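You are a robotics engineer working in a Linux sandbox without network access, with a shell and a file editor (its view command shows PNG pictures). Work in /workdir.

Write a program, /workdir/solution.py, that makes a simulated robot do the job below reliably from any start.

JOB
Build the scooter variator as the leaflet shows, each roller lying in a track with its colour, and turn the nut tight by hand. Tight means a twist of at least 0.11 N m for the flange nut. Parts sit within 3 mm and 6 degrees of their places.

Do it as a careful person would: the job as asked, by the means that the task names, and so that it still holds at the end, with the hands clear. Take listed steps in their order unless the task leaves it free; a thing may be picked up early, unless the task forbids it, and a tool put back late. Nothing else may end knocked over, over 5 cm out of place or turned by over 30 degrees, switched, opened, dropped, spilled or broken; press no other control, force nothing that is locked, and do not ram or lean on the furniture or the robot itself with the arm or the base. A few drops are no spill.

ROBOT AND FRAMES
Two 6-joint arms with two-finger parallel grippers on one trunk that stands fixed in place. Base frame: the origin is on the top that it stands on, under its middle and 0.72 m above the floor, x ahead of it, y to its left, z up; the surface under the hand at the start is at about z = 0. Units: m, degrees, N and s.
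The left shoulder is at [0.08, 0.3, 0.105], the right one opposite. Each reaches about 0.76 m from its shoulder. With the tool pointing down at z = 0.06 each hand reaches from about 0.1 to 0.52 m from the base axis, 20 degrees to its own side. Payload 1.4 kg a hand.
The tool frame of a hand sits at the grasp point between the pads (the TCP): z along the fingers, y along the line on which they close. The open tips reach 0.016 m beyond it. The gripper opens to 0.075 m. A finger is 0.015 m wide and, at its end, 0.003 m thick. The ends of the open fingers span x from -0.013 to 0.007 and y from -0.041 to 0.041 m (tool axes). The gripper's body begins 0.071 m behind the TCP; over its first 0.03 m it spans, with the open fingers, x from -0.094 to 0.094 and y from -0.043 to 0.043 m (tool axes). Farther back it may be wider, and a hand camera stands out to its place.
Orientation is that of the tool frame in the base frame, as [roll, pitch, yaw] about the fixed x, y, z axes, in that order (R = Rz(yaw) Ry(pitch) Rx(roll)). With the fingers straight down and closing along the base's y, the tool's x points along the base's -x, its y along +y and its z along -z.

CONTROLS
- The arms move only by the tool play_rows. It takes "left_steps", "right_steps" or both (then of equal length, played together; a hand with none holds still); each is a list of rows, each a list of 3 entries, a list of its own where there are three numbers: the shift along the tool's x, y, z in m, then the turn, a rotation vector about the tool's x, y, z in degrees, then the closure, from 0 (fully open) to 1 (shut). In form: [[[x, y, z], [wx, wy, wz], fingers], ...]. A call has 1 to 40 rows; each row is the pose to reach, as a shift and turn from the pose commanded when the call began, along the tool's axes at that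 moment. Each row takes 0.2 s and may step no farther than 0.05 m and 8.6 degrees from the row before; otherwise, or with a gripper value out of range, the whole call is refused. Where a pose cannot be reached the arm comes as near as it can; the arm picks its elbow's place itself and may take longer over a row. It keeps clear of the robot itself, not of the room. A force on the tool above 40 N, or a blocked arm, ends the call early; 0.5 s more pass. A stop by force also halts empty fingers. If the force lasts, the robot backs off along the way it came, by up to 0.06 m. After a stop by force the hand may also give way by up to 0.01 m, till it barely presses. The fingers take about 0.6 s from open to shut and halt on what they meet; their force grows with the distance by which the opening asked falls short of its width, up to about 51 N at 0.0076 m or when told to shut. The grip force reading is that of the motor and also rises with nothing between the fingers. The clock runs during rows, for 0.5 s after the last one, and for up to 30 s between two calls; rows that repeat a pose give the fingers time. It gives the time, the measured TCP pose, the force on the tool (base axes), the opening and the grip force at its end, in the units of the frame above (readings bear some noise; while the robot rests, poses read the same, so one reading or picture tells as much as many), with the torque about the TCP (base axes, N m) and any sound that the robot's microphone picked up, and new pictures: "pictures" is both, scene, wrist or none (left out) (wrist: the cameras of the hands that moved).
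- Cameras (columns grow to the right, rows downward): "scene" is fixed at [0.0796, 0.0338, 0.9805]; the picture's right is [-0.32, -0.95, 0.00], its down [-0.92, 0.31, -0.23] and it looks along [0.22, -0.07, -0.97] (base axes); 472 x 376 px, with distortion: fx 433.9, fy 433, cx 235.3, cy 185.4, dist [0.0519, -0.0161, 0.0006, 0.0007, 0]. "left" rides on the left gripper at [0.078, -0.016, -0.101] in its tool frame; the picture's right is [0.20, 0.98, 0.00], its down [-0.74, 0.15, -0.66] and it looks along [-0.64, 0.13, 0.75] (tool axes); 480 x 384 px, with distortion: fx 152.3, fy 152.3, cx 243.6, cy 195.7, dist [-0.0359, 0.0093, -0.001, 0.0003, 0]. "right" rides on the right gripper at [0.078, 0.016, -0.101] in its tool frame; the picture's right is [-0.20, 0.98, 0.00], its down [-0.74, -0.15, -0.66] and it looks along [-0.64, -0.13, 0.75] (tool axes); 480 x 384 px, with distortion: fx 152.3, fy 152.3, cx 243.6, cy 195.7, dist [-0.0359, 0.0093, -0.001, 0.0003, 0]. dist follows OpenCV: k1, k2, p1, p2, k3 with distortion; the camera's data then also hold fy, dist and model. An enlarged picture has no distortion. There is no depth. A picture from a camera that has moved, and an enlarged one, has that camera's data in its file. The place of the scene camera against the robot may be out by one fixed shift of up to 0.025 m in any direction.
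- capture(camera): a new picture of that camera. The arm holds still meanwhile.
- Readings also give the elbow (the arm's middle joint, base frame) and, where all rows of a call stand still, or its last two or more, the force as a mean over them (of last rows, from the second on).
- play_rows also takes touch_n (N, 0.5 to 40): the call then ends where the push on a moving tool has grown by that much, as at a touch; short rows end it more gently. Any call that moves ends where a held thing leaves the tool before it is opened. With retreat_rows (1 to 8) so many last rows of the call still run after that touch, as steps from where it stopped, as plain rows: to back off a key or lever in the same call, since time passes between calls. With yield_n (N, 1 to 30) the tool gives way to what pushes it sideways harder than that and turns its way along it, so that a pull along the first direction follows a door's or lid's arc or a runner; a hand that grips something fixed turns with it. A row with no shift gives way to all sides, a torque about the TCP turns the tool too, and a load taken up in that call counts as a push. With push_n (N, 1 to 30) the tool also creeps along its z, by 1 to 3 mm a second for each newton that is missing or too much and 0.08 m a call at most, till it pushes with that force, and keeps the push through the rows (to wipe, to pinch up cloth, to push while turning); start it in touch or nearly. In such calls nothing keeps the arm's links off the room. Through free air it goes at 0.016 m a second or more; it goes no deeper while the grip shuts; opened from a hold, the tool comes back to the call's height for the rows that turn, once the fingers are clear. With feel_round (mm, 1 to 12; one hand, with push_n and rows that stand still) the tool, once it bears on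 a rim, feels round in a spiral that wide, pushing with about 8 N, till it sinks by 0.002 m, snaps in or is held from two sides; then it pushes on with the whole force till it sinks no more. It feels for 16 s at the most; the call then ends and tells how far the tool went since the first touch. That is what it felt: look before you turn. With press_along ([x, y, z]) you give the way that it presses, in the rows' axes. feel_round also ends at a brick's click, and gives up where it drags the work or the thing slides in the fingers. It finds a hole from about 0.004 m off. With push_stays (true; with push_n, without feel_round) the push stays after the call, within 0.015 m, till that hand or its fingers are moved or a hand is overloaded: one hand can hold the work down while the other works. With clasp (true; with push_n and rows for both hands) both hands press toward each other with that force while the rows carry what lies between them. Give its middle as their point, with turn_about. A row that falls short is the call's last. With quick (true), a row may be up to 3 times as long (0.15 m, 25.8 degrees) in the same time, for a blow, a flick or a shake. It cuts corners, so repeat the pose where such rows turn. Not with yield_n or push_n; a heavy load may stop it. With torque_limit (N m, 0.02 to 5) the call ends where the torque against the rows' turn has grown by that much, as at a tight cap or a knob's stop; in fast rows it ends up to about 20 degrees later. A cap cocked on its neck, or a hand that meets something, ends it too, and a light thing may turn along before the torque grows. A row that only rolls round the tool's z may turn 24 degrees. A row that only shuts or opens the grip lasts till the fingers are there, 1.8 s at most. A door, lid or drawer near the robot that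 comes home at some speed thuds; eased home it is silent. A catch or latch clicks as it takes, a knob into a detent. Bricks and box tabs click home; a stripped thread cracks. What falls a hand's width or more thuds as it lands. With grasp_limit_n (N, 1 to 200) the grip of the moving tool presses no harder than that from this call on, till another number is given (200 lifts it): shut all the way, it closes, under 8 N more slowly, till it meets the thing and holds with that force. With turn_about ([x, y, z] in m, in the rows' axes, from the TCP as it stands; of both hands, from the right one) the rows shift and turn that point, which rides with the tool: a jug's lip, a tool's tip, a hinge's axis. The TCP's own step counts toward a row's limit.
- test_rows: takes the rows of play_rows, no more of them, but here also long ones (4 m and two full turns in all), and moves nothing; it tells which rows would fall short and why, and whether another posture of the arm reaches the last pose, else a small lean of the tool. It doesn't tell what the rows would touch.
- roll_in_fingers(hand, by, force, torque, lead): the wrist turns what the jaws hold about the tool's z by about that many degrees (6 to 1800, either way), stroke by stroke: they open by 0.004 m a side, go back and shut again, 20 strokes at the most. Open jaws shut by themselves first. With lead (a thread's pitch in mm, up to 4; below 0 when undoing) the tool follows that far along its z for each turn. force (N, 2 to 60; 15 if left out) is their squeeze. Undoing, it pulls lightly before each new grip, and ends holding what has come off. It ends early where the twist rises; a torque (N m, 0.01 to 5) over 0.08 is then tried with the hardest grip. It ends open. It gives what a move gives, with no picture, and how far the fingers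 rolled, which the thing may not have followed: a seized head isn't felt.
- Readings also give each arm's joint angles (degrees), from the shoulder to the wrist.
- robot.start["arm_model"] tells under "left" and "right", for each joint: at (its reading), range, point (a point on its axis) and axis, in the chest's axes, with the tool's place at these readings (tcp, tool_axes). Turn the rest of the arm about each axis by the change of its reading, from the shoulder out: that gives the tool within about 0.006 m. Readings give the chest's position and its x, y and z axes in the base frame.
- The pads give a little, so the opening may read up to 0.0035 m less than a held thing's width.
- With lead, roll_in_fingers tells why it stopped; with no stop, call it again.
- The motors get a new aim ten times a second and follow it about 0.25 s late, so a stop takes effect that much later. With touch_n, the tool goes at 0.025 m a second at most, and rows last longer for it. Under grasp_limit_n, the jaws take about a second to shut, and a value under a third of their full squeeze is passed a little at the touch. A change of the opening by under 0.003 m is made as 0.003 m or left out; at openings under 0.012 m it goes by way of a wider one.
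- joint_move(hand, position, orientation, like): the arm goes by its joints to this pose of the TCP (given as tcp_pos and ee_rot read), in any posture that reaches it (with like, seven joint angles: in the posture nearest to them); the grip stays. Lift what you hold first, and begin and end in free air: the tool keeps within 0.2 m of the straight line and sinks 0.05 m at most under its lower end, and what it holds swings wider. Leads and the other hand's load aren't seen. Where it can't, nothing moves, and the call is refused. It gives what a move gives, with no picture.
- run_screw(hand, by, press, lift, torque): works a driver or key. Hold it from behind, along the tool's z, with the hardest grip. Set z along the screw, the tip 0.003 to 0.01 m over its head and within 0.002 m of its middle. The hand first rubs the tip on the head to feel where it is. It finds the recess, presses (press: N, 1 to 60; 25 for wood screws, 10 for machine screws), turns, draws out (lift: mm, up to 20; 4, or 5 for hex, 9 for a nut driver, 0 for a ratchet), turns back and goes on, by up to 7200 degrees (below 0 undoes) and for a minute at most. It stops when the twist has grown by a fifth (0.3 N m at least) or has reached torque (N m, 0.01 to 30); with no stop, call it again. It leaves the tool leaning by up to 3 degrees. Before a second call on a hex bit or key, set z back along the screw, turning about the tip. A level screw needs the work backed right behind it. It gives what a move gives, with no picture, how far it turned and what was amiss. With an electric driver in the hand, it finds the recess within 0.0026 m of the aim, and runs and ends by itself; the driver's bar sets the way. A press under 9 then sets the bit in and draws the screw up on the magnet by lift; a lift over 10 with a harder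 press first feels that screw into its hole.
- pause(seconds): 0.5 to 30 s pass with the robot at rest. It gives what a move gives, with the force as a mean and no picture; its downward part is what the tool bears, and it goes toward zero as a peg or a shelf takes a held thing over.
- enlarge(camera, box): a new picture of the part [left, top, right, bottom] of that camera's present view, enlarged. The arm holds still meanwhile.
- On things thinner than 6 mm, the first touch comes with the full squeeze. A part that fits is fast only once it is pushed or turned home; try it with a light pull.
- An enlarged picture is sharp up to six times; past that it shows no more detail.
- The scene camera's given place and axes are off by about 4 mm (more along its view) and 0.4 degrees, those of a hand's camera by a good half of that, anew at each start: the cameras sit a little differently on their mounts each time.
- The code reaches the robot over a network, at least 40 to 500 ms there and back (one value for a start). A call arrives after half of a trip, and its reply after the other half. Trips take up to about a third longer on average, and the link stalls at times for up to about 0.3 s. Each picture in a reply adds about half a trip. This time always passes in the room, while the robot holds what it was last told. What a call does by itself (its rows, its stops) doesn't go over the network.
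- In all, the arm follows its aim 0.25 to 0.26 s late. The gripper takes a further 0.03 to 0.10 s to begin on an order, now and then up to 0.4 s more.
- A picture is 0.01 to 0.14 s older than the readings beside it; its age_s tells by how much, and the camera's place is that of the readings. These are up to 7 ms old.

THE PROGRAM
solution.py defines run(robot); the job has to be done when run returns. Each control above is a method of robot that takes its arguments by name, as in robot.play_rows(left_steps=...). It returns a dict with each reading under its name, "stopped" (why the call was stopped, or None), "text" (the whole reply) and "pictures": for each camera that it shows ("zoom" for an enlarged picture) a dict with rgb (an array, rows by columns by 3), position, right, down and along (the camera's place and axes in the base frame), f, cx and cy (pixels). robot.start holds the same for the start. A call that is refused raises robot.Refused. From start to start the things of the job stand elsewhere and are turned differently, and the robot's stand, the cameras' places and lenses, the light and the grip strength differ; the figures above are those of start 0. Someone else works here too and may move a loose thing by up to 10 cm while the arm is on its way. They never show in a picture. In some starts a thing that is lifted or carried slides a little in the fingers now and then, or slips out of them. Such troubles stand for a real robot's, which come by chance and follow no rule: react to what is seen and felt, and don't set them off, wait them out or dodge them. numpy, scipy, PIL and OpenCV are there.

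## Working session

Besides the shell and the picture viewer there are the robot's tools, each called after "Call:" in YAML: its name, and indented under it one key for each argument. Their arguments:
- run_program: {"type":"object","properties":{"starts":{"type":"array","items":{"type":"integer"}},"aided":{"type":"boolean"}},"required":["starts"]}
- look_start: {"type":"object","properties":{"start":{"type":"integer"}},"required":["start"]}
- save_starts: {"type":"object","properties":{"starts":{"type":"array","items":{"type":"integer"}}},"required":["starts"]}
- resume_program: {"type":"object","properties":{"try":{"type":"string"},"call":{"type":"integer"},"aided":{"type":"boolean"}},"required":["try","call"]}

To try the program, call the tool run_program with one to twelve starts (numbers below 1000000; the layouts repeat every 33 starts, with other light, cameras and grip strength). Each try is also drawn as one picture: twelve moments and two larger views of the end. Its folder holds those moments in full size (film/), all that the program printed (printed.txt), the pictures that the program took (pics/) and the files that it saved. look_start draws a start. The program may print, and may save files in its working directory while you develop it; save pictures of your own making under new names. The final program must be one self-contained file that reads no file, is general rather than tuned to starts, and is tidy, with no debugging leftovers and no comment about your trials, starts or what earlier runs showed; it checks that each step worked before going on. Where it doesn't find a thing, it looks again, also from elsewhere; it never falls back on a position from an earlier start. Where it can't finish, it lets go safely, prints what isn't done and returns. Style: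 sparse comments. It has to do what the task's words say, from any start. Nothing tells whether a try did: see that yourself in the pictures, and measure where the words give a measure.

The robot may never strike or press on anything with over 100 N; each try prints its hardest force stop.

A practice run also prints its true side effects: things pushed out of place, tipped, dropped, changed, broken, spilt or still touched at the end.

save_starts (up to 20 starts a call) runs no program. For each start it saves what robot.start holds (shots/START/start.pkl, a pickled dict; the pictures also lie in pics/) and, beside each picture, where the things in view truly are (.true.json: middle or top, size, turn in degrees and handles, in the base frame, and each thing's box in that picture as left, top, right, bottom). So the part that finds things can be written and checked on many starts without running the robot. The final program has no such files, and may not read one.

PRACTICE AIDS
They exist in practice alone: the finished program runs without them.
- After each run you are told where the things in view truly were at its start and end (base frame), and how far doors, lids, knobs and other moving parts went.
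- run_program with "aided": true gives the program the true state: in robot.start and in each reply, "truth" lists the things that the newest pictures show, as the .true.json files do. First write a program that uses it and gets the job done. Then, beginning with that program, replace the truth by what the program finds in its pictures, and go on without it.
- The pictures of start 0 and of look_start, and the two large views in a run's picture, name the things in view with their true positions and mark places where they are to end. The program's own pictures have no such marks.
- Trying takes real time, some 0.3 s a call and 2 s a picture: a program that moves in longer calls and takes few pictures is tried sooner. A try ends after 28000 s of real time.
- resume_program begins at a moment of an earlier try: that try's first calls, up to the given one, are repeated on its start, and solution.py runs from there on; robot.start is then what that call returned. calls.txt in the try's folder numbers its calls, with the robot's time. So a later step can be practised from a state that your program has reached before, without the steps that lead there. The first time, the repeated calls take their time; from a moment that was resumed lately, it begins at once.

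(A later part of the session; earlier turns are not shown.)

```bash
cd /workdir; cat src/60_handle.py src/50_survey.py
```

```text
# ---------------------------------------------------------------- handling

HOVER = 0.035
PLAY = 0.011
PINCH = shift(*TIP - 0.004 * Z)


class Way:
    """Which arm takes which part and how; with a stop, the part is put down there and not fitted."""

    def __init__(self, cost, arm, part, width, hold, stop=None):
        self.cost, self.arm, self.part, self.width, self.hold, self.stop = cost, arm, part, width, hold, stop


def cheapest(ways):
    return min(ways, key=lambda way: way.cost)


class Handler(Survey):
    """Takes parts up, keeps track of how they sit in the fingers and lets them go."""

    def table_costs(self, arm, tools, width, part):
        return self.room.costs(arm, tools, width + PLAY, HOVER, part)

    def sight_part(self, arm, part):
        """Looks at a loose part from close by and corrects its pose. Tells whether it lies as was thought."""
        kind, spot = part.kind, part.middle()
        picture, reach = arm.zoom(spot, kind.radius + 0.02), 0.008 + kind.radius / 2
        near = shift(*spot) @ turn(Z, [0] if kind.axis[2] else [-8, 0, 8]) @ shift(*-spot) @ part.pose
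        lies = self.lying_at(arm, spot, kind, [0, GROOVE] if kind in ROLLERS else [0])
        fits = []
        for groups, free, credit in ([near], False, 1), (lies, False, 0.85), ([near] + lies, True, 0.7):
            if not free or all(fit.share < 0.72 for _, fit in fits):
                fit = arm.locate(picture, kind.shape, groups, reach, free=free)
                fits += [(credit * fit.merit, fit)] if fit and fit.share > 0.55 else []
        dbg('table', kind.name, *['%.2f/%d' % (f.share, m) for m, f in fits])
        if not fits:
            self.room.loose.remove(part)
            self.absent.append(part)
            raise Setback(f"the {kind.name} is not where it was")
        fit = max(fits, key=lambda f: f[0])[1]
        dbg('   moved', mmdeg(between(part.pose, fit.place)), 'contrast %.2f' % picture.contrast(kind.shape, fit.pose), 'tilt', kind.tilt(fit.place).round(), apply(fit.place, kind.middle) * 1e3)
        step, part.pose = between(part.pose, fit.place), fit.place
        self.room.strips = [strip for strip in self.room.strips if strip.distance(part.middle()) > 0]
        return norm(step[3:]) < 25 * DEG

    def pick(self, way):
        """Lifts the part; gives False if it turns out to call for another grasp."""
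        arm, part, hold, kind = way.arm, way.part, way.hold, way.part.kind
        arm.grip(way.width + PLAY)
        self.travel(arm, arm.linkage().joints(shift(z=HOVER) @ part.pose @ hold))
        for _ in range(2):
            if not self.sight_part(arm, part) or np.isinf(self.table_costs(arm, (part.pose @ hold)[None], way.width, part)[0]):
                return False
            tool = part.pose @ hold
            above = shift(z=part.heights().max() + 0.005 - apply(tool, TIP)[2]) @ tool
            arm.glide(above)
        arm.settle(above, TIP, 1 * MM)
        short = arm.lower(tool, TIP, 4 * MM)
        dbg('pick', kind.name, arm.name, 'short %.1f' % (short * 1e3), mmdeg(between(tool, arm.tool())))
        if short > 3 * MM:
            raise Setback(f"the fingers don't get down to the {kind.name}")
        arm.grip(way.width - 0.009)
        arm.play([arm.aim] * 2)
        if abs(arm.opening - way.width + 0.001) > 0.003:
            raise Setback(f"the fingers missed the {kind.name}")
        self.room.loose.remove(part)
        arm.grasped = inverse(hold @ motion(between(tool, arm.tool()) * [1, 0, 1, 0, 1, 0]))
        arm.load, arm.width, arm.depth_bias = Part(kind, arm.grasped), way.width, None
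        self.sight_load(arm)
        on_shaft = norm((part.middle() - self.fixture()[:3, 3])[:2]) < 0.008
        arm.glide(shift(z=max(HOVER, on_shaft * (SHAFT_TOP + 0.01 - part.heights().min()))) @ tool)
        self.sight_load(arm)
        return True

    def sight_load(self, arm):
        """Measures how the part sits in the fingers, unless too little of it shows."""
        load, tool = arm.load, inverse(arm.linkage().mount)
        kind = load.kind
        picture = arm.zoom(apply(arm.tool() @ load.pose, kind.middle), kind.radius + 0.008)
        blockers = arm.blockers()[:1]
        whole = len(picture.outline(kind.shape, tool @ load.pose, blockers)[0])
        blockers.append((FIXTURE, inverse(arm.camera()) @ self.fixture(), 1 * MM))
        if len(picture.outline(kind.shape, tool @ load.pose, blockers)[0]) < 0.7 * whole:
            dbg('load hidden')
            return
        carry = adjoint(inverse(arm.grasped) @ PINCH)
        spin = spread(0, [0, 0, 4 * (kind in (SLEEVE, PLATE, SPACER))])
        tight = carry @ spread([1, 0.2, 0.8], [0.3, 1.5, 0.3]) @ carry.T + spin
        slack = carry @ spread([4, 0.2, 4], [0.3, 12, 0.3]) @ carry.T + spin
        starts = tool @ PINCH @ turn(Y, np.arange(-24, 25, 6)) @ inverse(PINCH) @ load.pose
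        starts = [tool @ load.pose] + [T for _, T, _ in search(picture, kind.shape, starts, 0.008, blockers)[:2]]
        fits = [Fit([picture], kind.shape, T, tool @ load.pose, slack, blockers, 8) for T in starts]
        fit = max(fits, key=lambda f: f.count * (1.15 if f is fits[0] else 1))
        if fit.share < 0.45:
            raise Setback(f"the {kind.name} can't be made out in the fingers")
        raw = mmdeg(between(PINCH, inverse(tool) @ fit.pose @ inverse(arm.grasped) @ PINCH))
        prior = tool @ arm.grasped
        sight = unit(apply(prior, kind.middle))
        depth = (apply(fit.pose, kind.middle) - apply(prior, kind.middle)) @ sight
        if arm.depth_bias is None:
            held = fit.fused(prior, tight, kind.radius)
            arm.grasped, arm.depth_bias = inverse(tool) @ held, (apply(fit.pose, kind.middle) - apply(held, kind.middle)) @ sight
        else:
            fit.pose = shift(*-arm.depth_bias * sight) @ fit.pose
            held = fit.fused(prior, slack, kind.radius)
            if norm(apply(held, kind.shape.points) - apply(prior, kind.shape.points)).mean() > 1.5 * MM:
                dbg('SLID', kind.name, mmdeg(between(PINCH, inverse(tool) @ held @ inverse(arm.grasped) @ PINCH)))
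                arm.grasped = inverse(tool) @ held
            else:
                held = fit.fused(prior, tight, kind.radius)
        load.pose = inverse(tool) @ held
        dbg('load', kind.name, round(fit.share, 2), fit.count, fits.index(fit), 'depth %.2f' % ((depth - arm.depth_bias) * 1e3), 'astray %.1f' % (norm(apply(fit.fused(prior, slack, kind.radius), kind.shape.points) - apply(prior, kind.shape.points)).mean() * 1e3), 'raw', raw,
            'fused', mmdeg(between(PINCH, load.pose @ inverse(prior) @ tool @ PINCH)), 'w %.1f' % (arm.opening * 1e3))

    def release(self, arm, rise):
        tool = arm.tool()
        arm.glide(tool)
        arm.load = None
        arm.grip(arm.width + 0.005)
        arm.glide(shift(z=rise) @ tool)

    def free_spots(self, part):
        """Places of bare table, well clear of everything, the nearest to the part's way first."""
        size = 2 * int((part.kind.radius + 0.012) / CELL) + 1
        wide = cv2.erode(self.bare.astype(np.uint8), cv2.getStructuringElement(cv2.MORPH_ELLIPSE, (size, size)))
        spots = GRID[::15, ::15][wide[::15, ::15] > 0]
        gaps = np.min([solid.distance(spots) for solid in self.room.solids(skip=part, parked=True)], 0)
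        spots = spots[(gaps > part.kind.radius + 0.025) & (spots[:, 0] > 0.1)] * [1, 1, 0]
        way = norm(spots - part.middle()) + 1.2 * norm(spots - self.fixture()[:3, 3])
        return spots[np.argsort(way)][:60:3]

    def stops(self, arm, part, width, holds, costs):
        """Ways to put a part down as nearly upright as one of these grasps allows."""
        kind, spots = part.kind, self.free_spots(part)
        turned = DOWN @ turn(Y, PITCHES)[:, None] @ inverse(holds)
        costs = costs + kind.tilt(turned) / 4
        ways = []
        for i, j in enumerate(costs.argmin(1)):
            if len(spots) and costs[i, j] < costs.min() + 5:
                places = flat(pose(at=spots)[:, None] @ spins(30) @ kind.standing(turned[i, j]))
                totals = costs[i, j] + self.table_costs(arm, places @ holds[j], width, part) + 3 * norm(places[:, :3, 3] - part.middle())
                ways += [Way(cost, arm, part, width, holds[j], place) for cost, place in zip(totals, places) if np.isfinite(cost)]
        return ways

    def set_down(self, arm, place):
        kind, tool = arm.load.kind, place @ inverse(arm.load.pose)
        self.travel(arm, arm.linkage().joints(shift(z=HOVER) @ tool))
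        with suppress(Setback):
            self.sight_load(arm)
        tool = shift(z=-Part(kind, tool @ arm.load.pose).heights().min()) @ tool
        arm.glide(shift(z=0.008) @ tool)
        arm.lower(shift(z=-0.005) @ tool, TIP, lag=7 * MM)
        spot = apply(arm.tool() @ arm.load.pose, kind.middle)
        self.release(arm, HOVER)
        part = self.identify(arm, arm.zoom(spot, kind.radius + 0.025), spot, [kind], [0])
        if part is None:
            raise Setback(f"the {kind.name} did not stay where it was put")
        self.room.loose.append(part)

    def let_go(self, arm):
        """Puts down whatever the hand holds, and opens it."""
        if arm.load:
            part = Part(arm.load.kind, arm.tool() @ arm.load.pose)
            ways = self.stops(arm, part, arm.width, inverse(arm.load.pose)[None], 0)
            if not ways:
                raise Setback(f"there is no place to put the {part.kind.name} down")
            self.set_down(arm, cheapest(ways).stop)
        elif arm.closure:
            arm.grip(arm.opening + 0.008)


# ---------------------------------------------------------------- finding things

CELL = 0.002
GRID = np.stack(np.meshgrid(np.arange(-0.16, 0.8, CELL), np.arange(-0.86, 0.8, CELL), [0.008], indexing="ij"), -1)[:, :, 0]


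def tint(rgb):
    logs = np.log(rgb + 6)
    return np.stack([logs[..., 0] - logs[..., 1], logs[..., 2] - logs[..., 1]], -1)


def redness(rgb):
    return np.clip((tint(rgb)[..., 0] - 0.55) / 0.3, 0, 1)


def greenness(rgb):
    return np.clip((-tint(rgb).max(-1) - 0.22) / 0.2, 0, 1)


def blurred(image, sigma):
    return cv2.GaussianBlur(image.astype(np.float32), (0, 0), sigma / CELL)


class Chart:
    """A picture laid flat on the table, with how unlike the table each cell is."""

    def __init__(self, picture, camera):
        seen, sight = apply(inverse(camera), GRID), GRID - camera[:3, 3]
        self.valid = picture.inside(picture.project(seen)) & (seen[..., 2] > 0.03) & (-sight[..., 2] > 0.3 * norm(sight))
        self.rgb = picture.colours(seen)
        tints, level = tint(self.rgb), np.log(self.rgb.mean(-1) + 6)
        middle = self.valid & (GRID[..., 0] > 0) & (GRID[..., 0] < 0.5) & (np.abs(GRID[..., 1]) < 0.6)
        coloured = tints[middle & (norm(tints) > 0.15)]
        counts = cv2.blur(np.histogram2d(*coloured.T, 60, [(-1.5, 1.5)] * 2)[0], (3, 3))
        usual = np.array(np.unravel_index(counts.argmax(), counts.shape)) / 20 - 1.475
        odd = np.clip((norm(tints - usual) / max(norm(usual), 0.3) - 0.35) / 0.35, 0, 1)
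        table = self.valid * (1 - odd)
        darker = blurred(level * table, 0.02) / (blurred(table, 0.02) + 1e-6) - level
        self.odd = np.maximum(odd, np.clip((darker - 0.25) / 0.3, 0, 1))

    def spots(self, image, size, least):
        """Places where a blob of about that radius stands out, the clearest first."""
        near, far = (blurred(image * self.valid, s) / (blurred(self.valid, s) + 1e-6) for s in (0.6 * size, 1.6 * size))
        response = (near - far) * self.valid
        peaks = (response > least) & (response >= cv2.dilate(response, np.ones((2 * int(size / CELL) + 1,) * 2)))
        return GRID[peaks][np.argsort(-response[peaks])]

    def table_around(self, spot, radius):
        """The share of a circle round the spot that shows bare table."""
        return 1 - np.nan_to_num(self.at(self.odd, spot + polygon(radius, 16, 0)), nan=0.5).mean()

    def at(self, image, points):
        """Values at points of the table; NaN where it isn't seen."""
        i, j = (np.round((points[..., k] - GRID[0, 0, k]) / CELL).astype(int).clip(0, GRID.shape[k] - 1) for k in (0, 1))
        return np.where(self.valid[i, j], image[i, j], np.nan)


class Survey:
    """Finds the fixture, the leaflet and the loose parts, and keeps the calibration up to date."""

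    def __init__(self, robot):
        self.calibration = Calibration()
        self.arms = [Arm(robot, side, self.calibration) for side in ("left", "right")]
        self.scene = SceneCamera(robot, self.calibration)
        self.slot = self.calibration.enrol(np.array([0.05, 0.05, 0.3]))
        self.room, self.first_fixture, self.charts, self.wide = Room(self.arms), None, [], []
        self.dots, self.bare, self.absent = np.zeros(len(TRACKS)), None, []

    def fixture(self, state=None):
        x, y, yaw = (self.calibration.state if state is None else state)[self.slot]
        return self.first_fixture @ shift(x, y) @ turn(Z, yaw / DEG)

    def hidden(self, eye, points):
        """Which points lie behind something that is known, but for loose parts."""
        start = eye.camera()[:3, 3]
        rays = points[:, None] + np.linspace(0, 1, 150)[:, None] ** 2 * (start - points[:, None])
        solids = self.room.solids(eye, loose=False)
        return np.min([s.distance(rays).min(1) for s in solids], 0) < 0.002

    def learn_fixture(self, eye, fit):
        self.calibration.learn(lambda state: inverse(eye.camera(state)) @ self.fixture(state), fit, eye.NOISE)
        self.room.fixture = self.fixture()

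    def built_blockers(self, seen):
        return [(part.kind.shape, seen @ part.pose, 0.7 * MM) for part in self.room.built]

    def find_fixture(self, eye, chart):
        spots = chart.spots(chart.odd, 0.07, 0.2)
        spots = np.array([eye.onto(spot, 0.025) for spot in spots if 0.1 < spot[0] < 0.6]).reshape(-1, 3)
        for spot in spots[~self.hidden(eye, spots)][:4]:
            picture = eye.zoom(spot, 0.13)
            fit = eye.locate(picture, FIXTURE, [shift(*spot[:2]) @ spins(5)], 0.04, tries=6)
            if fit and fit.share > 0.5 and fit.count > 300:
                self.first_fixture = fit.place
                self.learn_fixture(eye, fit)
                return True
        return False

    def find_leaflet(self):
        """Sets the leaflet's lower edge and sides where paper meets table in all charts."""
        def rim(inset):
            up = np.array([np.sin(LEAFLET_LEAN * DEG), 0, np.cos(LEAFLET_LEAN * DEG)])
            front = [y * Y + (inset * up if inset > 0 else inset * X) for y in np.linspace(-0.2, 0.2, 14)]
            return np.array(front + [side * (0.21 - inset) * Y + s * up for side in (-1, 1) for s in np.linspace(0.01, 0.2, 7)])

        def scores(places):
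            T, total = pose(at=places * [1, 1, 0]) @ turn(Z, places[:, 2]), 0
            for chart, eye in self.charts:
                sides = []
                for points in apply(T, rim(inset)), apply(T, rim(-inset)):
                    sides.append(chart.at(chart.odd, eye + (points - eye) * (GRID[0, 0, 2] - eye[2]) / (points[..., 2:] - eye[2])))
                total += np.nansum(sides[0] - sides[1], 1)
            return total

        best = np.array([0.52, 0, 0])
        for inset, spans in (0.014, [(0.18, 0.012), (0.6, 0.012), (30, 3)]), (0.005, [(0.016, 0.002), (0.03, 0.003), (4, 1)]):
            places = best + np.stack(np.meshgrid(*[np.arange(-a, a + b / 2, b) for a, b in spans]), -1).reshape(-1, 3)
            total = scores(places)
            best = places[total > total.max() - 0.5]
            best = best[norm((best - best[0]) * [1, 1, 0]) < 0.03].mean(0)
        if total.max() > 10:
            self.room.leaflet = shift(*best[:2]) @ turn(Z, best[2])
        return total.max()

    def missing(self):
        known = [part.kind for part in self.room.loose + self.room.built]
        return [kind for kind, count in STOCK.items() if known.count(kind) < count]

    @staticmethod
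    def lying_at(eye, spot, kind, levels, tipped=True):
        """A part's poses in each of its lies, on tops of these heights, on the line of sight through a spot."""
        return [shift(*eye.onto(spot, level + apply(lie[0], kind.middle)[2])[:2], level) @ lie
                for level in levels for lie in kind.lies[:None if tipped else 1]]

    def identify(self, eye, picture, spot, kinds, levels, tipped=True):
        """The part that shows best at a spot, or None."""
        best = 0, None
        for kind in kinds:
            fit = eye.locate(picture, kind.shape, self.lying_at(eye, spot, kind, levels, tipped), 0.008 + kind.radius / 2)
            if fit and fit.share > 0.5: dbg('ident', eye.name, kind.name, '%.2f' % fit.share, 'contrast %.2f' % picture.contrast(kind.shape, fit.pose), 'tilt', kind.tilt(fit.place).round(), apply(fit.place, kind.middle) * 1e3)
            if fit and fit.merit > best[0]:
                strict = 0.1 * (kind.tilt(fit.place) > 45)
                if fit.share > 0.56 + strict and picture.contrast(kind.shape, fit.pose) > (0.6 if kind is SLEEVE else 0.74) + strict:
                    best = fit.merit, Part(kind, fit.place)
        return best[1]

    def book(self, part):
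        """Notes a part that was missing, unless a closer look has found none there."""
        rivals = self.room.loose + [other for other in self.absent if other.kind is part.kind]
        if part.kind in self.missing() and all(norm(part.middle() - other.middle()) > 0.011 for other in rivals):
            self.room.loose.append(part)
            if part.kind in ROLLERS and abs(part.heights().min() - GROOVE) < 1 * MM:
                self.room.strips.append(Solid(part.pose, -19, -6.5, half=(22, 30)))

    def find_parts(self, eye, chart, tipped):
        red, green = redness(chart.rgb), greenness(chart.rgb)
        brass = np.clip((-tint(chart.rgb)[..., 1] - 0.25) / 0.2, 0, 1) * (1 - green) * (1 - red)
        for image, size, kinds in [(red, 0.01, [RED]), (green, 0.01, [GREEN]), (brass, 0.045, [PLATE]),
                                   (chart.odd, 0.01, [SLEEVE, PIECE, SPACER, NUT])]:
            spots, misses = chart.spots(image, size, 0.255), 0
            spots = spots[(np.min([norm((spots - arm.base[:3, 3])[:, :2]) for arm in self.arms], 0) < 0.62) & (spots[:, 0] > -0.04)]
            for spot in spots[~self.hidden(eye, spots)]:
                wanted = [kind for kind in kinds if kind in self.missing()]
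                if not wanted or misses >= 6:
                    break
                known = [s for part in self.room.loose for s in part.solids()] + self.room.strips * (len(kinds) > 1)
                ray = np.array([eye.onto(spot, z) for z in np.arange(0.002, 0.04, 0.004)])
                if any(s.distance(ray).min() < 0.004 for s in known) or chart.table_around(spot, size + 0.035) < 0.3:
                    continue
                clear = chart.table_around(spot, size + 0.008) > 0.4
                level = GROOVE if kinds[0] in ROLLERS and not clear else 0
                part = self.identify(eye, eye.zoom(spot, kinds[0].radius + 0.022), spot, wanted, [level], tipped and (clear or level))
                misses += part is None
                if part:
                    self.book(part)

    def travel(self, arm, q, skip=None):
        for other in self.arms:
            if other is not arm:
                self.park(other)
        arm.follow(self.room.route(arm, q, arm.load, skip))

    def park(self, arm):
        if np.abs(arm.aim - arm.rest).max() > 1:
            arm.follow(self.room.route(arm, arm.rest, arm.load))

    def lookouts(self):
        """Brings one camera after the other to where it overlooks the table."""
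        for arm in self.arms:
            self.park(arm)
        yield self.scene
        for swings in (-45, 0, -85, 55), (-20, -65, 25):
            for arm in self.arms[::-1]:
                for swing in swings:
                    self.travel(arm, np.r_[swing * arm.outward, LOOKOUT, 0, 0])
                    yield arm

    def sight_fixture(self, eye, picture):
        """The fixture's pose as this picture shows it, or None."""
        T, covariance = self.calibration.expect(lambda state: inverse(eye.camera(state)) @ self.fixture(state))
        carry = adjoint(inverse(T))
        covariance = 4 * (covariance + carry @ eye.NOISE @ carry.T)
        blockers = eye.blockers()
        found = search(picture, FIXTURE, [T], 1.5 * np.sqrt(np.trace(covariance[:3, :3])), blockers + self.built_blockers(T))
        if found:
            fit = Fit([picture], FIXTURE, found[0][1], T, covariance, blockers + self.built_blockers(found[0][1]), reach=7)
            if fit.share > 0.5 and fit.count > 40:
                self.learn_fixture(eye, fit)
                if not self.room.built:
                    rgb = picture.colours(apply(fit.pose @ turn(Z, TRACKS), [[44 * MM, 0, 51 * MM]])[:, 0])
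                    self.dots += redness(rgb) - greenness(rgb)
                return eye.camera() @ fit.pose
        return None

    def viewpoints(self, arm, target, distances):
        """Postures on the near side from which the camera has the target in clear view."""
        linkage = arm.linkage()
        turns = turn(Z, np.arange(0, 360, 20))[:, None, None] @ DOWN @ turn(Y, [-30, -15, 0, 15])[:, None] @ turn(X, [-20, 0, 20])
        sight = apply(linkage.mount, unit(np.array([0, 0.3, 1])) * np.array(distances)[:, None])
        q = linkage.joints((shift(*target) @ turns.reshape(-1, 1, 4, 4) @ pose(at=-sight)).reshape(-1, 4, 4))
        q = q[leeway(q) > 6]
        tools = linkage.tool(q)
        q = q[(tools[:, 0, 3] < target[0] + 0.02) & (tools[:, 2, 3] > 0.09)]
        return q[self.room.gaps(arm, q, OPEN, parked=True) > 0.03] if len(q) else q

    def calibrate(self, arm):
        """Looks at the fixture from postures that differ as much as they can."""
        middle = apply(self.fixture(), 0.03 * Z)
        swing = np.clip(heading(middle - arm.base[:3, 3]), -85, 85)
        taken, seen = [np.r_[swing, LOOKOUT, 0, 0]], 0
        for _ in range(7):
            self.travel(arm, taken[-1])
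            seen += self.sight_fixture(arm, arm.zoom(middle, 0.13 if len(taken) == 1 else 0.1)) is not None
            if len(taken) == 1:
                self.wide.append((arm.capture(), arm, arm.q))
            q = self.viewpoints(arm, middle, [0.17, 0.22, 0.3, 0.38])
            if not len(q):
                break
            taken.append(q[norm((q[:, None] - taken) * [1, 1, 1, 1, 1, 0.5]).min(1).argmax()])
        return seen

    def begin(self):
        for arm in self.arms:
            arm.anchor()
            arm.follow([self.room.raised(arm, arm.q, 0.02), np.r_[arm.q[0], LOOKOUT, 0, 0]])
            for swing in 0, -25, 25, -50:
                arm.follow([np.r_[swing * arm.outward, LOOKOUT, 0, 0]])
                if arm.measure_fingers():
                    break
            else:
                raise Trouble(f"the {arm.name} camera doesn't show its fingers")
        if not any(self.find_fixture(eye, Chart(eye.capture(), eye.camera())) for eye in self.lookouts()):
            raise Trouble("the fixture was not found")
        if not sum(self.calibrate(arm) for arm in self.arms):
            raise Trouble("the hand cameras don't see the fixture")
        for picture, arm, q in self.wide:
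            camera = arm.linkage().tool(q) @ arm.linkage().mount
            self.charts.append((Chart(picture, camera), camera[:3, 3]))
        self.find_leaflet()
        self.take_stock(tipped=False)

    def take_stock(self, tipped=True):
        """Forgets the parts whose places show bare table, and looks for all that are missing."""
        self.bare = np.zeros(GRID.shape[:2], bool)
        for eye in self.lookouts():
            chart = Chart(eye.capture(), eye.camera())
            self.bare |= chart.valid & (chart.odd < 0.3)
            if self.room.leaflet is None:
                self.charts.append((chart, eye.camera()[:3, 3]))
                self.find_leaflet()
            if eye is self.scene:
                self.room.loose = [part for part in self.room.loose if chart.table_around(eye.onto(part.middle(), 0.008), 0.008) < 0.9]
            self.find_parts(eye, chart, tipped)
            if not self.missing():
                break
```

```bash
cd /workdir; cat src/35_arm.py src/40_room.py src/33_eye.py
```

```text
# ---------------------------------------------------------------- arms

OPEN = 0.075
LOOKOUT = (-25, 15, 80)


class Arm(Eye):
    """Moves by joint angles, which it turns into rows; q is where the joints read, aim where they are told to be."""

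    def __init__(self, robot, side, calibration):
        super().__init__(robot, side, calibration)
        self.outward = 1 if side == "left" else -1
        self.base = shift(*robot.start["chest position"]) @ shift(0.06, 0.3 * self.outward)
        self.rest = np.r_[60 * self.outward, LOOKOUT, 0, 0]
        self.note(robot.start)
        self.mount = inverse(chain(self.base, self.q)[-1]) @ self.lens.stated
        self.slot = calibration.enrol(Linkage.DOUBT)
        self.aim, self.closure = self.q, 0.0
        self.load, self.width, self.grasped, self.depth_bias = None, 0.0, None, None

    def note(self, reply):
        rot = Rotation.from_euler("xyz", reply[self.name + "_ee_rot"], degrees=True).as_matrix()
        self.q = solve(self.base, pose(rot, reply[self.name + "_tcp_pos"]))
        self.opening, self.twist = reply[self.name + "_gripper_width"], reply[self.name + "_torque"][2]
        return reply

    def linkage(self, state=None):
        return Linkage(self.base, self.mount, (self.calibration.state if state is None else state)[self.slot])

    def tool(self):
        return self.linkage().tool(self.q)

    def camera(self, state=None):
        linkage = self.linkage(state)
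        return linkage.tool(self.q) @ linkage.mount

    def blockers(self):
        """The fingers and what they hold."""
        tool = inverse(self.linkage().mount)
        held = [(self.load.kind.shape, tool @ self.load.pose, 1 * MM)] if self.load else []
        return [(finger_shape(self.opening), tool, 1 * MM)] + held

    def anchor(self):
        """Makes the commanded pose known again."""
        T = chain(self.base, self.aim)[-1]
        angles = Rotation.from_matrix(T[:3, :3]).as_euler("xyz", degrees=True)
        self.note(self.robot.joint_move(hand=self.name, position=T[:3, 3].tolist(), orientation=angles.tolist()))

    def play(self, waypoints, pace=0.035, **options):
        aims = [self.aim]
        for q in np.clip(waypoints, LOW, HIGH):
            tools = chain(self.base, np.linspace(aims[-1], q, 11))[-1]
            steps = np.array([between(a, b) for a, b in zip(tools, tools[1:])])
            rows = int(10 * max(norm(steps[:, :3]).max() / pace, norm(steps[:, 3:]).max() / (7.5 * DEG))) + 1
            aims += list(np.linspace(aims[-1], q, rows + 1)[1:])
        aims = np.array(aims[1:])
        for first in range(0, len(aims), 40):
            here, some = chain(self.base, self.aim)[-1], aims[first:first + 40]
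            steps = [between(here, T) for T in chain(self.base, some)[-1]]
            rows = [[s[:3].tolist(), (s[3:] / DEG).tolist(), self.closure] for s in steps]
            reply = self.note(self.robot.play_rows(**{self.name + "_steps": rows}, **options))
            self.aim = some[-1]
            if reply["stopped"]:
                self.aim = self.q
                self.anchor()
            if self.load and self.opening < self.width - 5 * MM:
                kind, self.load = self.load.kind, None
                raise Setback(f"the {kind.name} slipped")
            if reply["stopped"] and "torque_limit" not in options:
                raise Setback(f"the {self.name} arm was {reply['stopped']}")
        return reply

    def follow(self, waypoints):
        """Passes through the waypoints without cutting their corners."""
        return self.play([q for q in waypoints for _ in range(2)][:-1], pace=0.04 if self.load is None else 0.025)

    def glide(self, tool):
        """Goes to a pose near by in a straight line."""
        linkage = self.linkage()
        here = linkage.tool(self.aim)
        step = between(here, tool)
        n = 1 + int(max(norm(step[:3]) / 0.012, norm(step[3:]) / (6 * DEG)))
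        q = linkage.joints(np.array([here @ motion(step * k / n) for k in range(1, n + 1)]))
        if leeway(q).min() < -3:
            raise Setback(f"the {self.name} arm can't get there")
        self.play(q)

    def nudge(self, step):
        self.glide(shift(*step) @ self.linkage().tool(self.aim))

    def miss(self, tool, point):
        """How far a point of the tool's frame, and the aim for it, are from where that pose has it."""
        return [apply(tool, point) - apply(self.linkage().tool(q), point) for q in (self.q, self.aim)]

    def settle(self, tool, point, tolerance):
        """Works against the joints' friction until the point is in place."""
        for _ in range(16):
            miss, aimed = self.miss(tool, point)
            if norm(miss[:2]) < tolerance and abs(miss[2]) < 1.5 * MM:
                break
            if norm(miss - aimed) > 0.022:
                raise Setback(f"something holds the {self.name} hand up")
            self.nudge(miss * [0.7, 0.7, 0.5])

    def lower(self, tool, point, step=2.5 * MM, lag=8 * MM):
        """Comes down to a pose, holding its course, or till something bears the tool. Gives how far short it ends."""
        for _ in range(120):
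            miss, aimed = self.miss(tool, point)
            if miss[2] > -0.4 * MM or aimed[2] - miss[2] > lag:
                break
            side = np.clip(0.7 * miss - aimed, -6 * MM, 6 * MM) + aimed
            self.nudge([*side[:2], np.clip(0.7 * miss[2], -step, -0.8 * MM)])
        return -miss[2]

    def press(self, tool, point, lag):
        """Goes down along a guide, giving way sideways, till it is there or trails its aim by lag. Gives how far short it ends."""
        for _ in range(60):
            miss, aimed = self.miss(tool, point)
            trail = aimed[2] - miss[2]
            if miss[2] > -0.4 * MM or trail > lag:
                break
            down = np.clip(0.7 * miss[2], -5 * MM, -1.5 * MM)
            self.nudge([*(aimed - 0.7 * miss)[:2], down])
        return -miss[2]

    def grip(self, opening, **options):
        self.closure = float(np.clip(1 - opening / OPEN, 0, 1))
        return self.play([self.aim], **options)

    def measure_fingers(self):
        """Learns where the camera sits against the fingers."""
        def model(state):
            return inverse(self.linkage(state).mount)

        for opening in 0.024, OPEN:
            self.grip(opening)
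            picture, shape = self.zoom(apply(self.tool(), -0.006 * Z), 0.022 + opening / 2.6), finger_shape(opening)
            T, covariance = self.calibration.expect(model)
            carry = adjoint(inverse(T))
            noise = spread([0.1, 0.1, 0.3 if opening == OPEN else 2], 0.05)
            fit = Fit([picture], shape, search(picture, shape, [T], 0.007)[0][1], T, covariance + carry @ noise @ carry.T, reach=8)
            if fit.share > 0.5:
                self.calibration.learn(model, fit, noise)
        return fit.share > 0.5


# ---------------------------------------------------------------- keeping clear

# Rows of balls that cover an arm: the frame, the two ends and the radius, in mm.
ARM_BALLS = [(1, (0, 0, 160), (0, 0, 264), 46), (2, (0, 0, 40), (245, 0, 60), 40), (3, (74, 0, -10), (74, 0, 65), 38),
             (5, (0, 0, 0), (60, 0, 0), 36)]
HAND_BALLS = [(6, (88, y, -115), (20, 0, -122), 26) for y in (-16, 16)] + [(6, (x, -48, -82), (x, 48, -82), 24) for x in (-76, -44, -12)]
TUCKED = [(-8, 22, 62), (-15, 10, 75), (-30, 30, 70)]
LEAFLET_LEAN = 26.4


def lean(tools):
    """Degrees by which each tool pose is off the vertical."""
    return np.arccos(np.clip(-tools[..., 2, 2], -1, 1)) / DEG


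def finger_points(opening):
    points = []
    for side in -1, 1:
        levels = finger_corners(side, opening)
        for lower, upper, n in zip(levels, levels[1:], (3, 4, 4)):
            for front_in, front_out, back_out, back_in in np.linspace(lower, upper, n, endpoint=False):
                count = int(min(6, (front_in[0] - back_in[0]) / 5)) + 1
                points += [*np.linspace(front_in, back_in, count), *np.linspace(front_out, back_out, count)]
        points += list(levels[-1])
    return np.array(points) * MM


def balls(frames, rows):
    centres, radii = [], []
    for frame, a, b, radius in rows:
        row = np.linspace(a, b, 2 + int(norm(np.subtract(a, b)) / radius)) * MM
        centres.append(apply(frames[frame], row))
        radii.append(np.full(len(row), (radius + 3) * MM))
    return np.concatenate(centres, -2), np.concatenate(radii)


def arm_balls(frames, opening, load=None):
    """Centres and radii of balls over the arm, its fingers and the part that they hold."""
    centres, radii = balls(frames, ARM_BALLS + HAND_BALLS)
    fingers = finger_points(opening)
    held = apply(load.pose, load.kind.shape.points[::4]) if load else np.zeros((0, 3))
    centres = np.concatenate([centres, apply(frames[6], np.vstack([fingers, held]))], -2)
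    return centres, np.r_[radii, 0.05 * (TIP[2] - fingers[:, 2]), np.zeros(len(held))]


def own_gaps(frames):
    """How far the hand is from its own upper arm."""
    centres, radii = balls(frames, HAND_BALLS)
    out, axis = centres - frames[1][:, None, :3, 3], frames[1][:, None, :3, 2]
    along = (out * axis).sum(-1, keepdims=True).clip(0, 0.264)
    return (norm(out - along * axis) - radii).min(1) - 0.045


def arm_solids(arm, parked):
    frames = arm.linkage().frames(arm.rest if parked else arm.q)
    return [Solid(frames[1], -30, 320, 60), Solid(frames[2] @ shift(0, 0, 0.045) @ turn(Y, 90), -50, 290, 55),
            Solid(frames[6], -240, 20, 70, half=(45, 0))]


class Room:
    """What is known to stand on the table."""

    def __init__(self, arms):
        self.arms, self.loose, self.built = arms, [], []
        self.fixture, self.leaflet, self.strips, self.failures = None, None, [], []
        self.stand = [upright(0, 52, 54), upright(0, 105, 40), Solid(shift(z=0.1) @ turn(Y, -22), 0, 900, 28)]
        for arm in arms:
            self.stand += [Solid(arm.base, -105, 50, 52), Solid(arm.base, -105, -99, half=(38, 102))]

    def solids(self, arm=None, skip=None, loose=True, parked=False):
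        solids = self.stand + [s for other in self.arms if other is not arm for s in arm_solids(other, parked)]
        if loose:
            solids += self.strips + [s for part in self.loose if part is not skip for s in part.solids()]
        if self.leaflet is not None:
            solids += [Solid(self.leaflet @ turn(Y, LEAFLET_LEAN) @ shift(0.05), -5, 302, half=(54, 216))]
        if self.fixture is not None:
            inside = fixture_solids() + [s for part in self.built if part is not skip for s in part.solids()]
            solids += [s.moved(self.fixture) for s in inside]
        return solids

    def gaps(self, arm, q, opening, load=None, skip=None, parked=False):
        """The least distance between the arm and anything else, for each row of joint angles."""
        frames = arm.linkage().frames(np.atleast_2d(q))
        centres, radii = arm_balls(frames, opening, load)
        gaps = np.minimum((centres[..., 2] - radii).min(1), own_gaps(frames))
        hand = apply(frames[6], np.array([[-0.02, 0, -0.02]]))[:, 0]
        bulky = radii > 0.01
        for solid in self.solids(arm, skip, parked=parked):
            gaps = np.minimum(gaps, (solid.distance(centres[:, bulky]) - radii[bulky]).min(1))
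            near = solid.distance(hand) < 0.11
            if near.any():
                gaps[near] = np.minimum(gaps[near], (solid.distance(centres[near]) - radii).min(1))
        return gaps

    def raised(self, arm, q, height):
        """The posture with the tool that much higher, leaning outward as far as it has to."""
        linkage = arm.linkage()
        tool = linkage.tool(q)
        across = turn(Z, q[0])[:3, 1]
        tools = pose(at=tool[:3, 3] + height * Z) @ turn(across, -np.arange(0, 61, 3)) @ pose(tool[:3, :3])
        options = linkage.joints(tools)
        free = leeway(options) > min(2, leeway(q) - 0.5)
        return options[free.argmax()] if free.any() else q

    def route(self, arm, goal, load=None, skip=None):
        """Waypoints from where the arm is to the goal, as low as they can safely be."""
        opening, linkage = max(arm.opening, OPEN * (1 - arm.closure)), arm.linkage()
        lifts = [(self.raised(arm, arm.q, h), self.raised(arm, goal, h)) for h in (0.02, 0.04, 0.06, 0.085, 0.11, 0.15)]
        routes = [[goal]] + [[a, b, goal] for a, b in lifts]
        routes += [[a, b, goal] for a, _ in lifts for _, b in lifts]
        for a, b in lifts + [(arm.q, goal)]:
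            for posture in TUCKED:
                tuck = [np.r_[q[0], posture, 0, q[5]] for q in (a, b)]
                routes += [[a, (tuck[0] + tuck[1]) / 2, b, goal], [a, *tuck, b, goal]]
        best = (-1, None)
        for index, waypoints in enumerate(sorted(routes, key=lambda w: self.length(arm, w))):
            q = np.vstack([np.linspace(a, b, 2 + int((np.abs(b - a) * [1, 1, 1, 0.6, 0.6, 0.3]).max()))
                           for a, b in zip([arm.q] + waypoints, waypoints)])
            tips = apply(linkage.tool(q), TIP[None])[:, 0]
            gaps = self.gaps(arm, q, opening, load, skip)
            wanted = np.minimum(0.016, np.minimum(0.7 * gaps[0] + 0.25 * norm(tips - tips[0]),
                                                  0.7 * gaps[-1] + 0.25 * norm(tips - tips[-1])))
            wanted = np.minimum(wanted, min(gaps[0], gaps[-1]) + 0.25 * np.minimum(norm(tips - tips[0]), norm(tips - tips[-1])))
            lowest = tips[:, 2] - (load is not None) * self.hanging(load)
            high = np.minimum(0.045, np.minimum(lowest[0] + norm((tips - tips[0])[:, :2]), lowest[-1] + norm((tips - tips[-1])[:, :2])))
            spare = min((gaps - wanted).min(), (lowest - high + 0.003).min())
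            if spare >= 0:
                return waypoints
            best = max(best, (spare, waypoints), key=lambda b: b[0])
        if best[0] < -0.008:
            raise Setback(f"the {arm.name} arm finds no clear way")
        return best[1]

    @staticmethod
    def hanging(load):
        return 0 if load is None else max(0, apply(load.pose, load.kind.shape.points)[:, 2].max() - TIP[2])

    @staticmethod
    def length(arm, waypoints):
        q = np.array([arm.q] + waypoints)
        return norm(np.diff(chain(pose(), q)[-1][:, :3, 3], axis=0)).sum() + 0.0005 * np.abs(np.diff(q, axis=0)).sum()

    def costs(self, arm, tools, opening, rise, skip=None):
        """How awkward it is to come down by rise to each of these tool poses; infinite where it can't be done."""
        _, first, again = np.unique(tools.reshape(-1, 16).round(4) + 0.0, axis=0, return_index=True, return_inverse=True)
        unique = tools.reshape(-1, 4, 4)[first]
        q = np.array([arm.linkage().joints(shift(z=h) @ unique) for h in (0, rise / 2, rise)])
        room = leeway(q).min(0)
        costs, free = np.full(len(unique), np.inf), (room > 1.5) & (lean(unique) < 55)
        if free.any():
            gaps = np.min([self.gaps(arm, level[free], opening, skip=skip, parked=True) for level in q], 0) / MM
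            costs[free] = np.where(gaps > 0.2, 4 / room[free] + 2 / (gaps.clip(0) + 0.5), np.inf)
        for T in self.failures:
            costs += 2 * ((norm(unique[:, :2, 3] - T[:2, 3]) < 0.02) & ((unique[:, :3, :3] * T[:3, :3]).sum((1, 2)) > 2.85))
        return costs[again.ravel()].reshape(tools.shape[:-2]) + lean(tools) / 25


# ---------------------------------------------------------------- cameras

class Eye:
    """A camera whose true pose the calibration learns."""
    NOISE = spread(0.35, 0.1)

    def __init__(self, robot, name, calibration):
        self.robot, self.name, self.calibration = robot, name, calibration
        self.lens = Picture(robot.start["pictures"][name])

    def blockers(self):
        return []

    def capture(self):
        return Picture(self.robot.capture(camera=self.name)["pictures"][self.name])

    def zoom(self, point, radius):
        seen, size = apply(inverse(self.camera()), point), self.lens.size
        half = size / 2 * np.clip(radius * norm(seen) / seen[2] ** 2 * self.lens.focal[1] / (size[1] / 2), 1 / 6, 1)
        centre = np.clip(self.lens.project(seen), half, size - half)
        box = np.round([centre - half, centre + half]).astype(int).ravel().tolist()
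        return Picture(self.robot.enlarge(camera=self.name, box=box)["pictures"]["zoom"])

    def onto(self, point, height):
        """Where the line of sight through a point meets that height."""
        eye = self.camera()[:3, 3]
        return eye + (point - eye) * (height - eye[2]) / (point[2] - eye[2])

    def doubt(self, T):
        """How unsure the camera's own pose makes a thing at T."""
        seen, covariance = self.calibration.expect(lambda state: inverse(self.camera(state)) @ T)
        carry = adjoint(inverse(seen))
        return covariance + carry @ self.NOISE @ carry.T

    def locate(self, picture, shape, groups, reach, tries=2, free=False):
        """Fits a shape near the likeliest poses of each group; unless free, at their height and tilt.

        Gives the best fit, with its place in the base frame."""
        camera, blockers, middle = self.camera(), self.blockers(), shape.points.mean(0)
        slack = spread([10, 10, 6], 12) if free else spread([10, 10, 0.3], [0.3, 0.3, 10])

        def levelled(seen, start):
            T = camera @ seen
            rot = turn(Z, rotvec(T @ inverse(start))[2] / DEG) @ pose(start[:3, :3])
            return shift(*self.onto(apply(T, middle), apply(start, middle)[2]) - apply(rot, middle)) @ rot

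        fits = []
        for _, seen, start in [r for poses in groups for r in search(picture, shape, inverse(camera) @ poses, reach, blockers)[:tries]]:
            start = camera @ start
            for _, seen, _ in search(picture, shape, [inverse(camera) @ levelled(seen, start)], reach / 2, blockers):
                T = levelled(seen, start)
                carry, seen = adjoint(pose(T[:3, :3].T)), inverse(camera) @ T
                fit = Fit([picture], shape, seen, seen, self.doubt(T) + carry @ slack @ carry.T, blockers)
                fit.place = camera @ fit.pose if free else levelled(fit.pose, start)
                fits.append(fit)
        return max(fits, key=lambda fit: fit.merit, default=None)


class SceneCamera(Eye):
    NOISE = spread(1, 0.05)

    def __init__(self, robot, calibration):
        super().__init__(robot, "scene", calibration)
        self.slot = calibration.enrol(np.r_[[12 * MM] * 3, [0.4 * DEG] * 3])

    def camera(self, state=None):
        return self.lens.stated @ motion((self.calibration.state if state is None else state)[self.slot])
```

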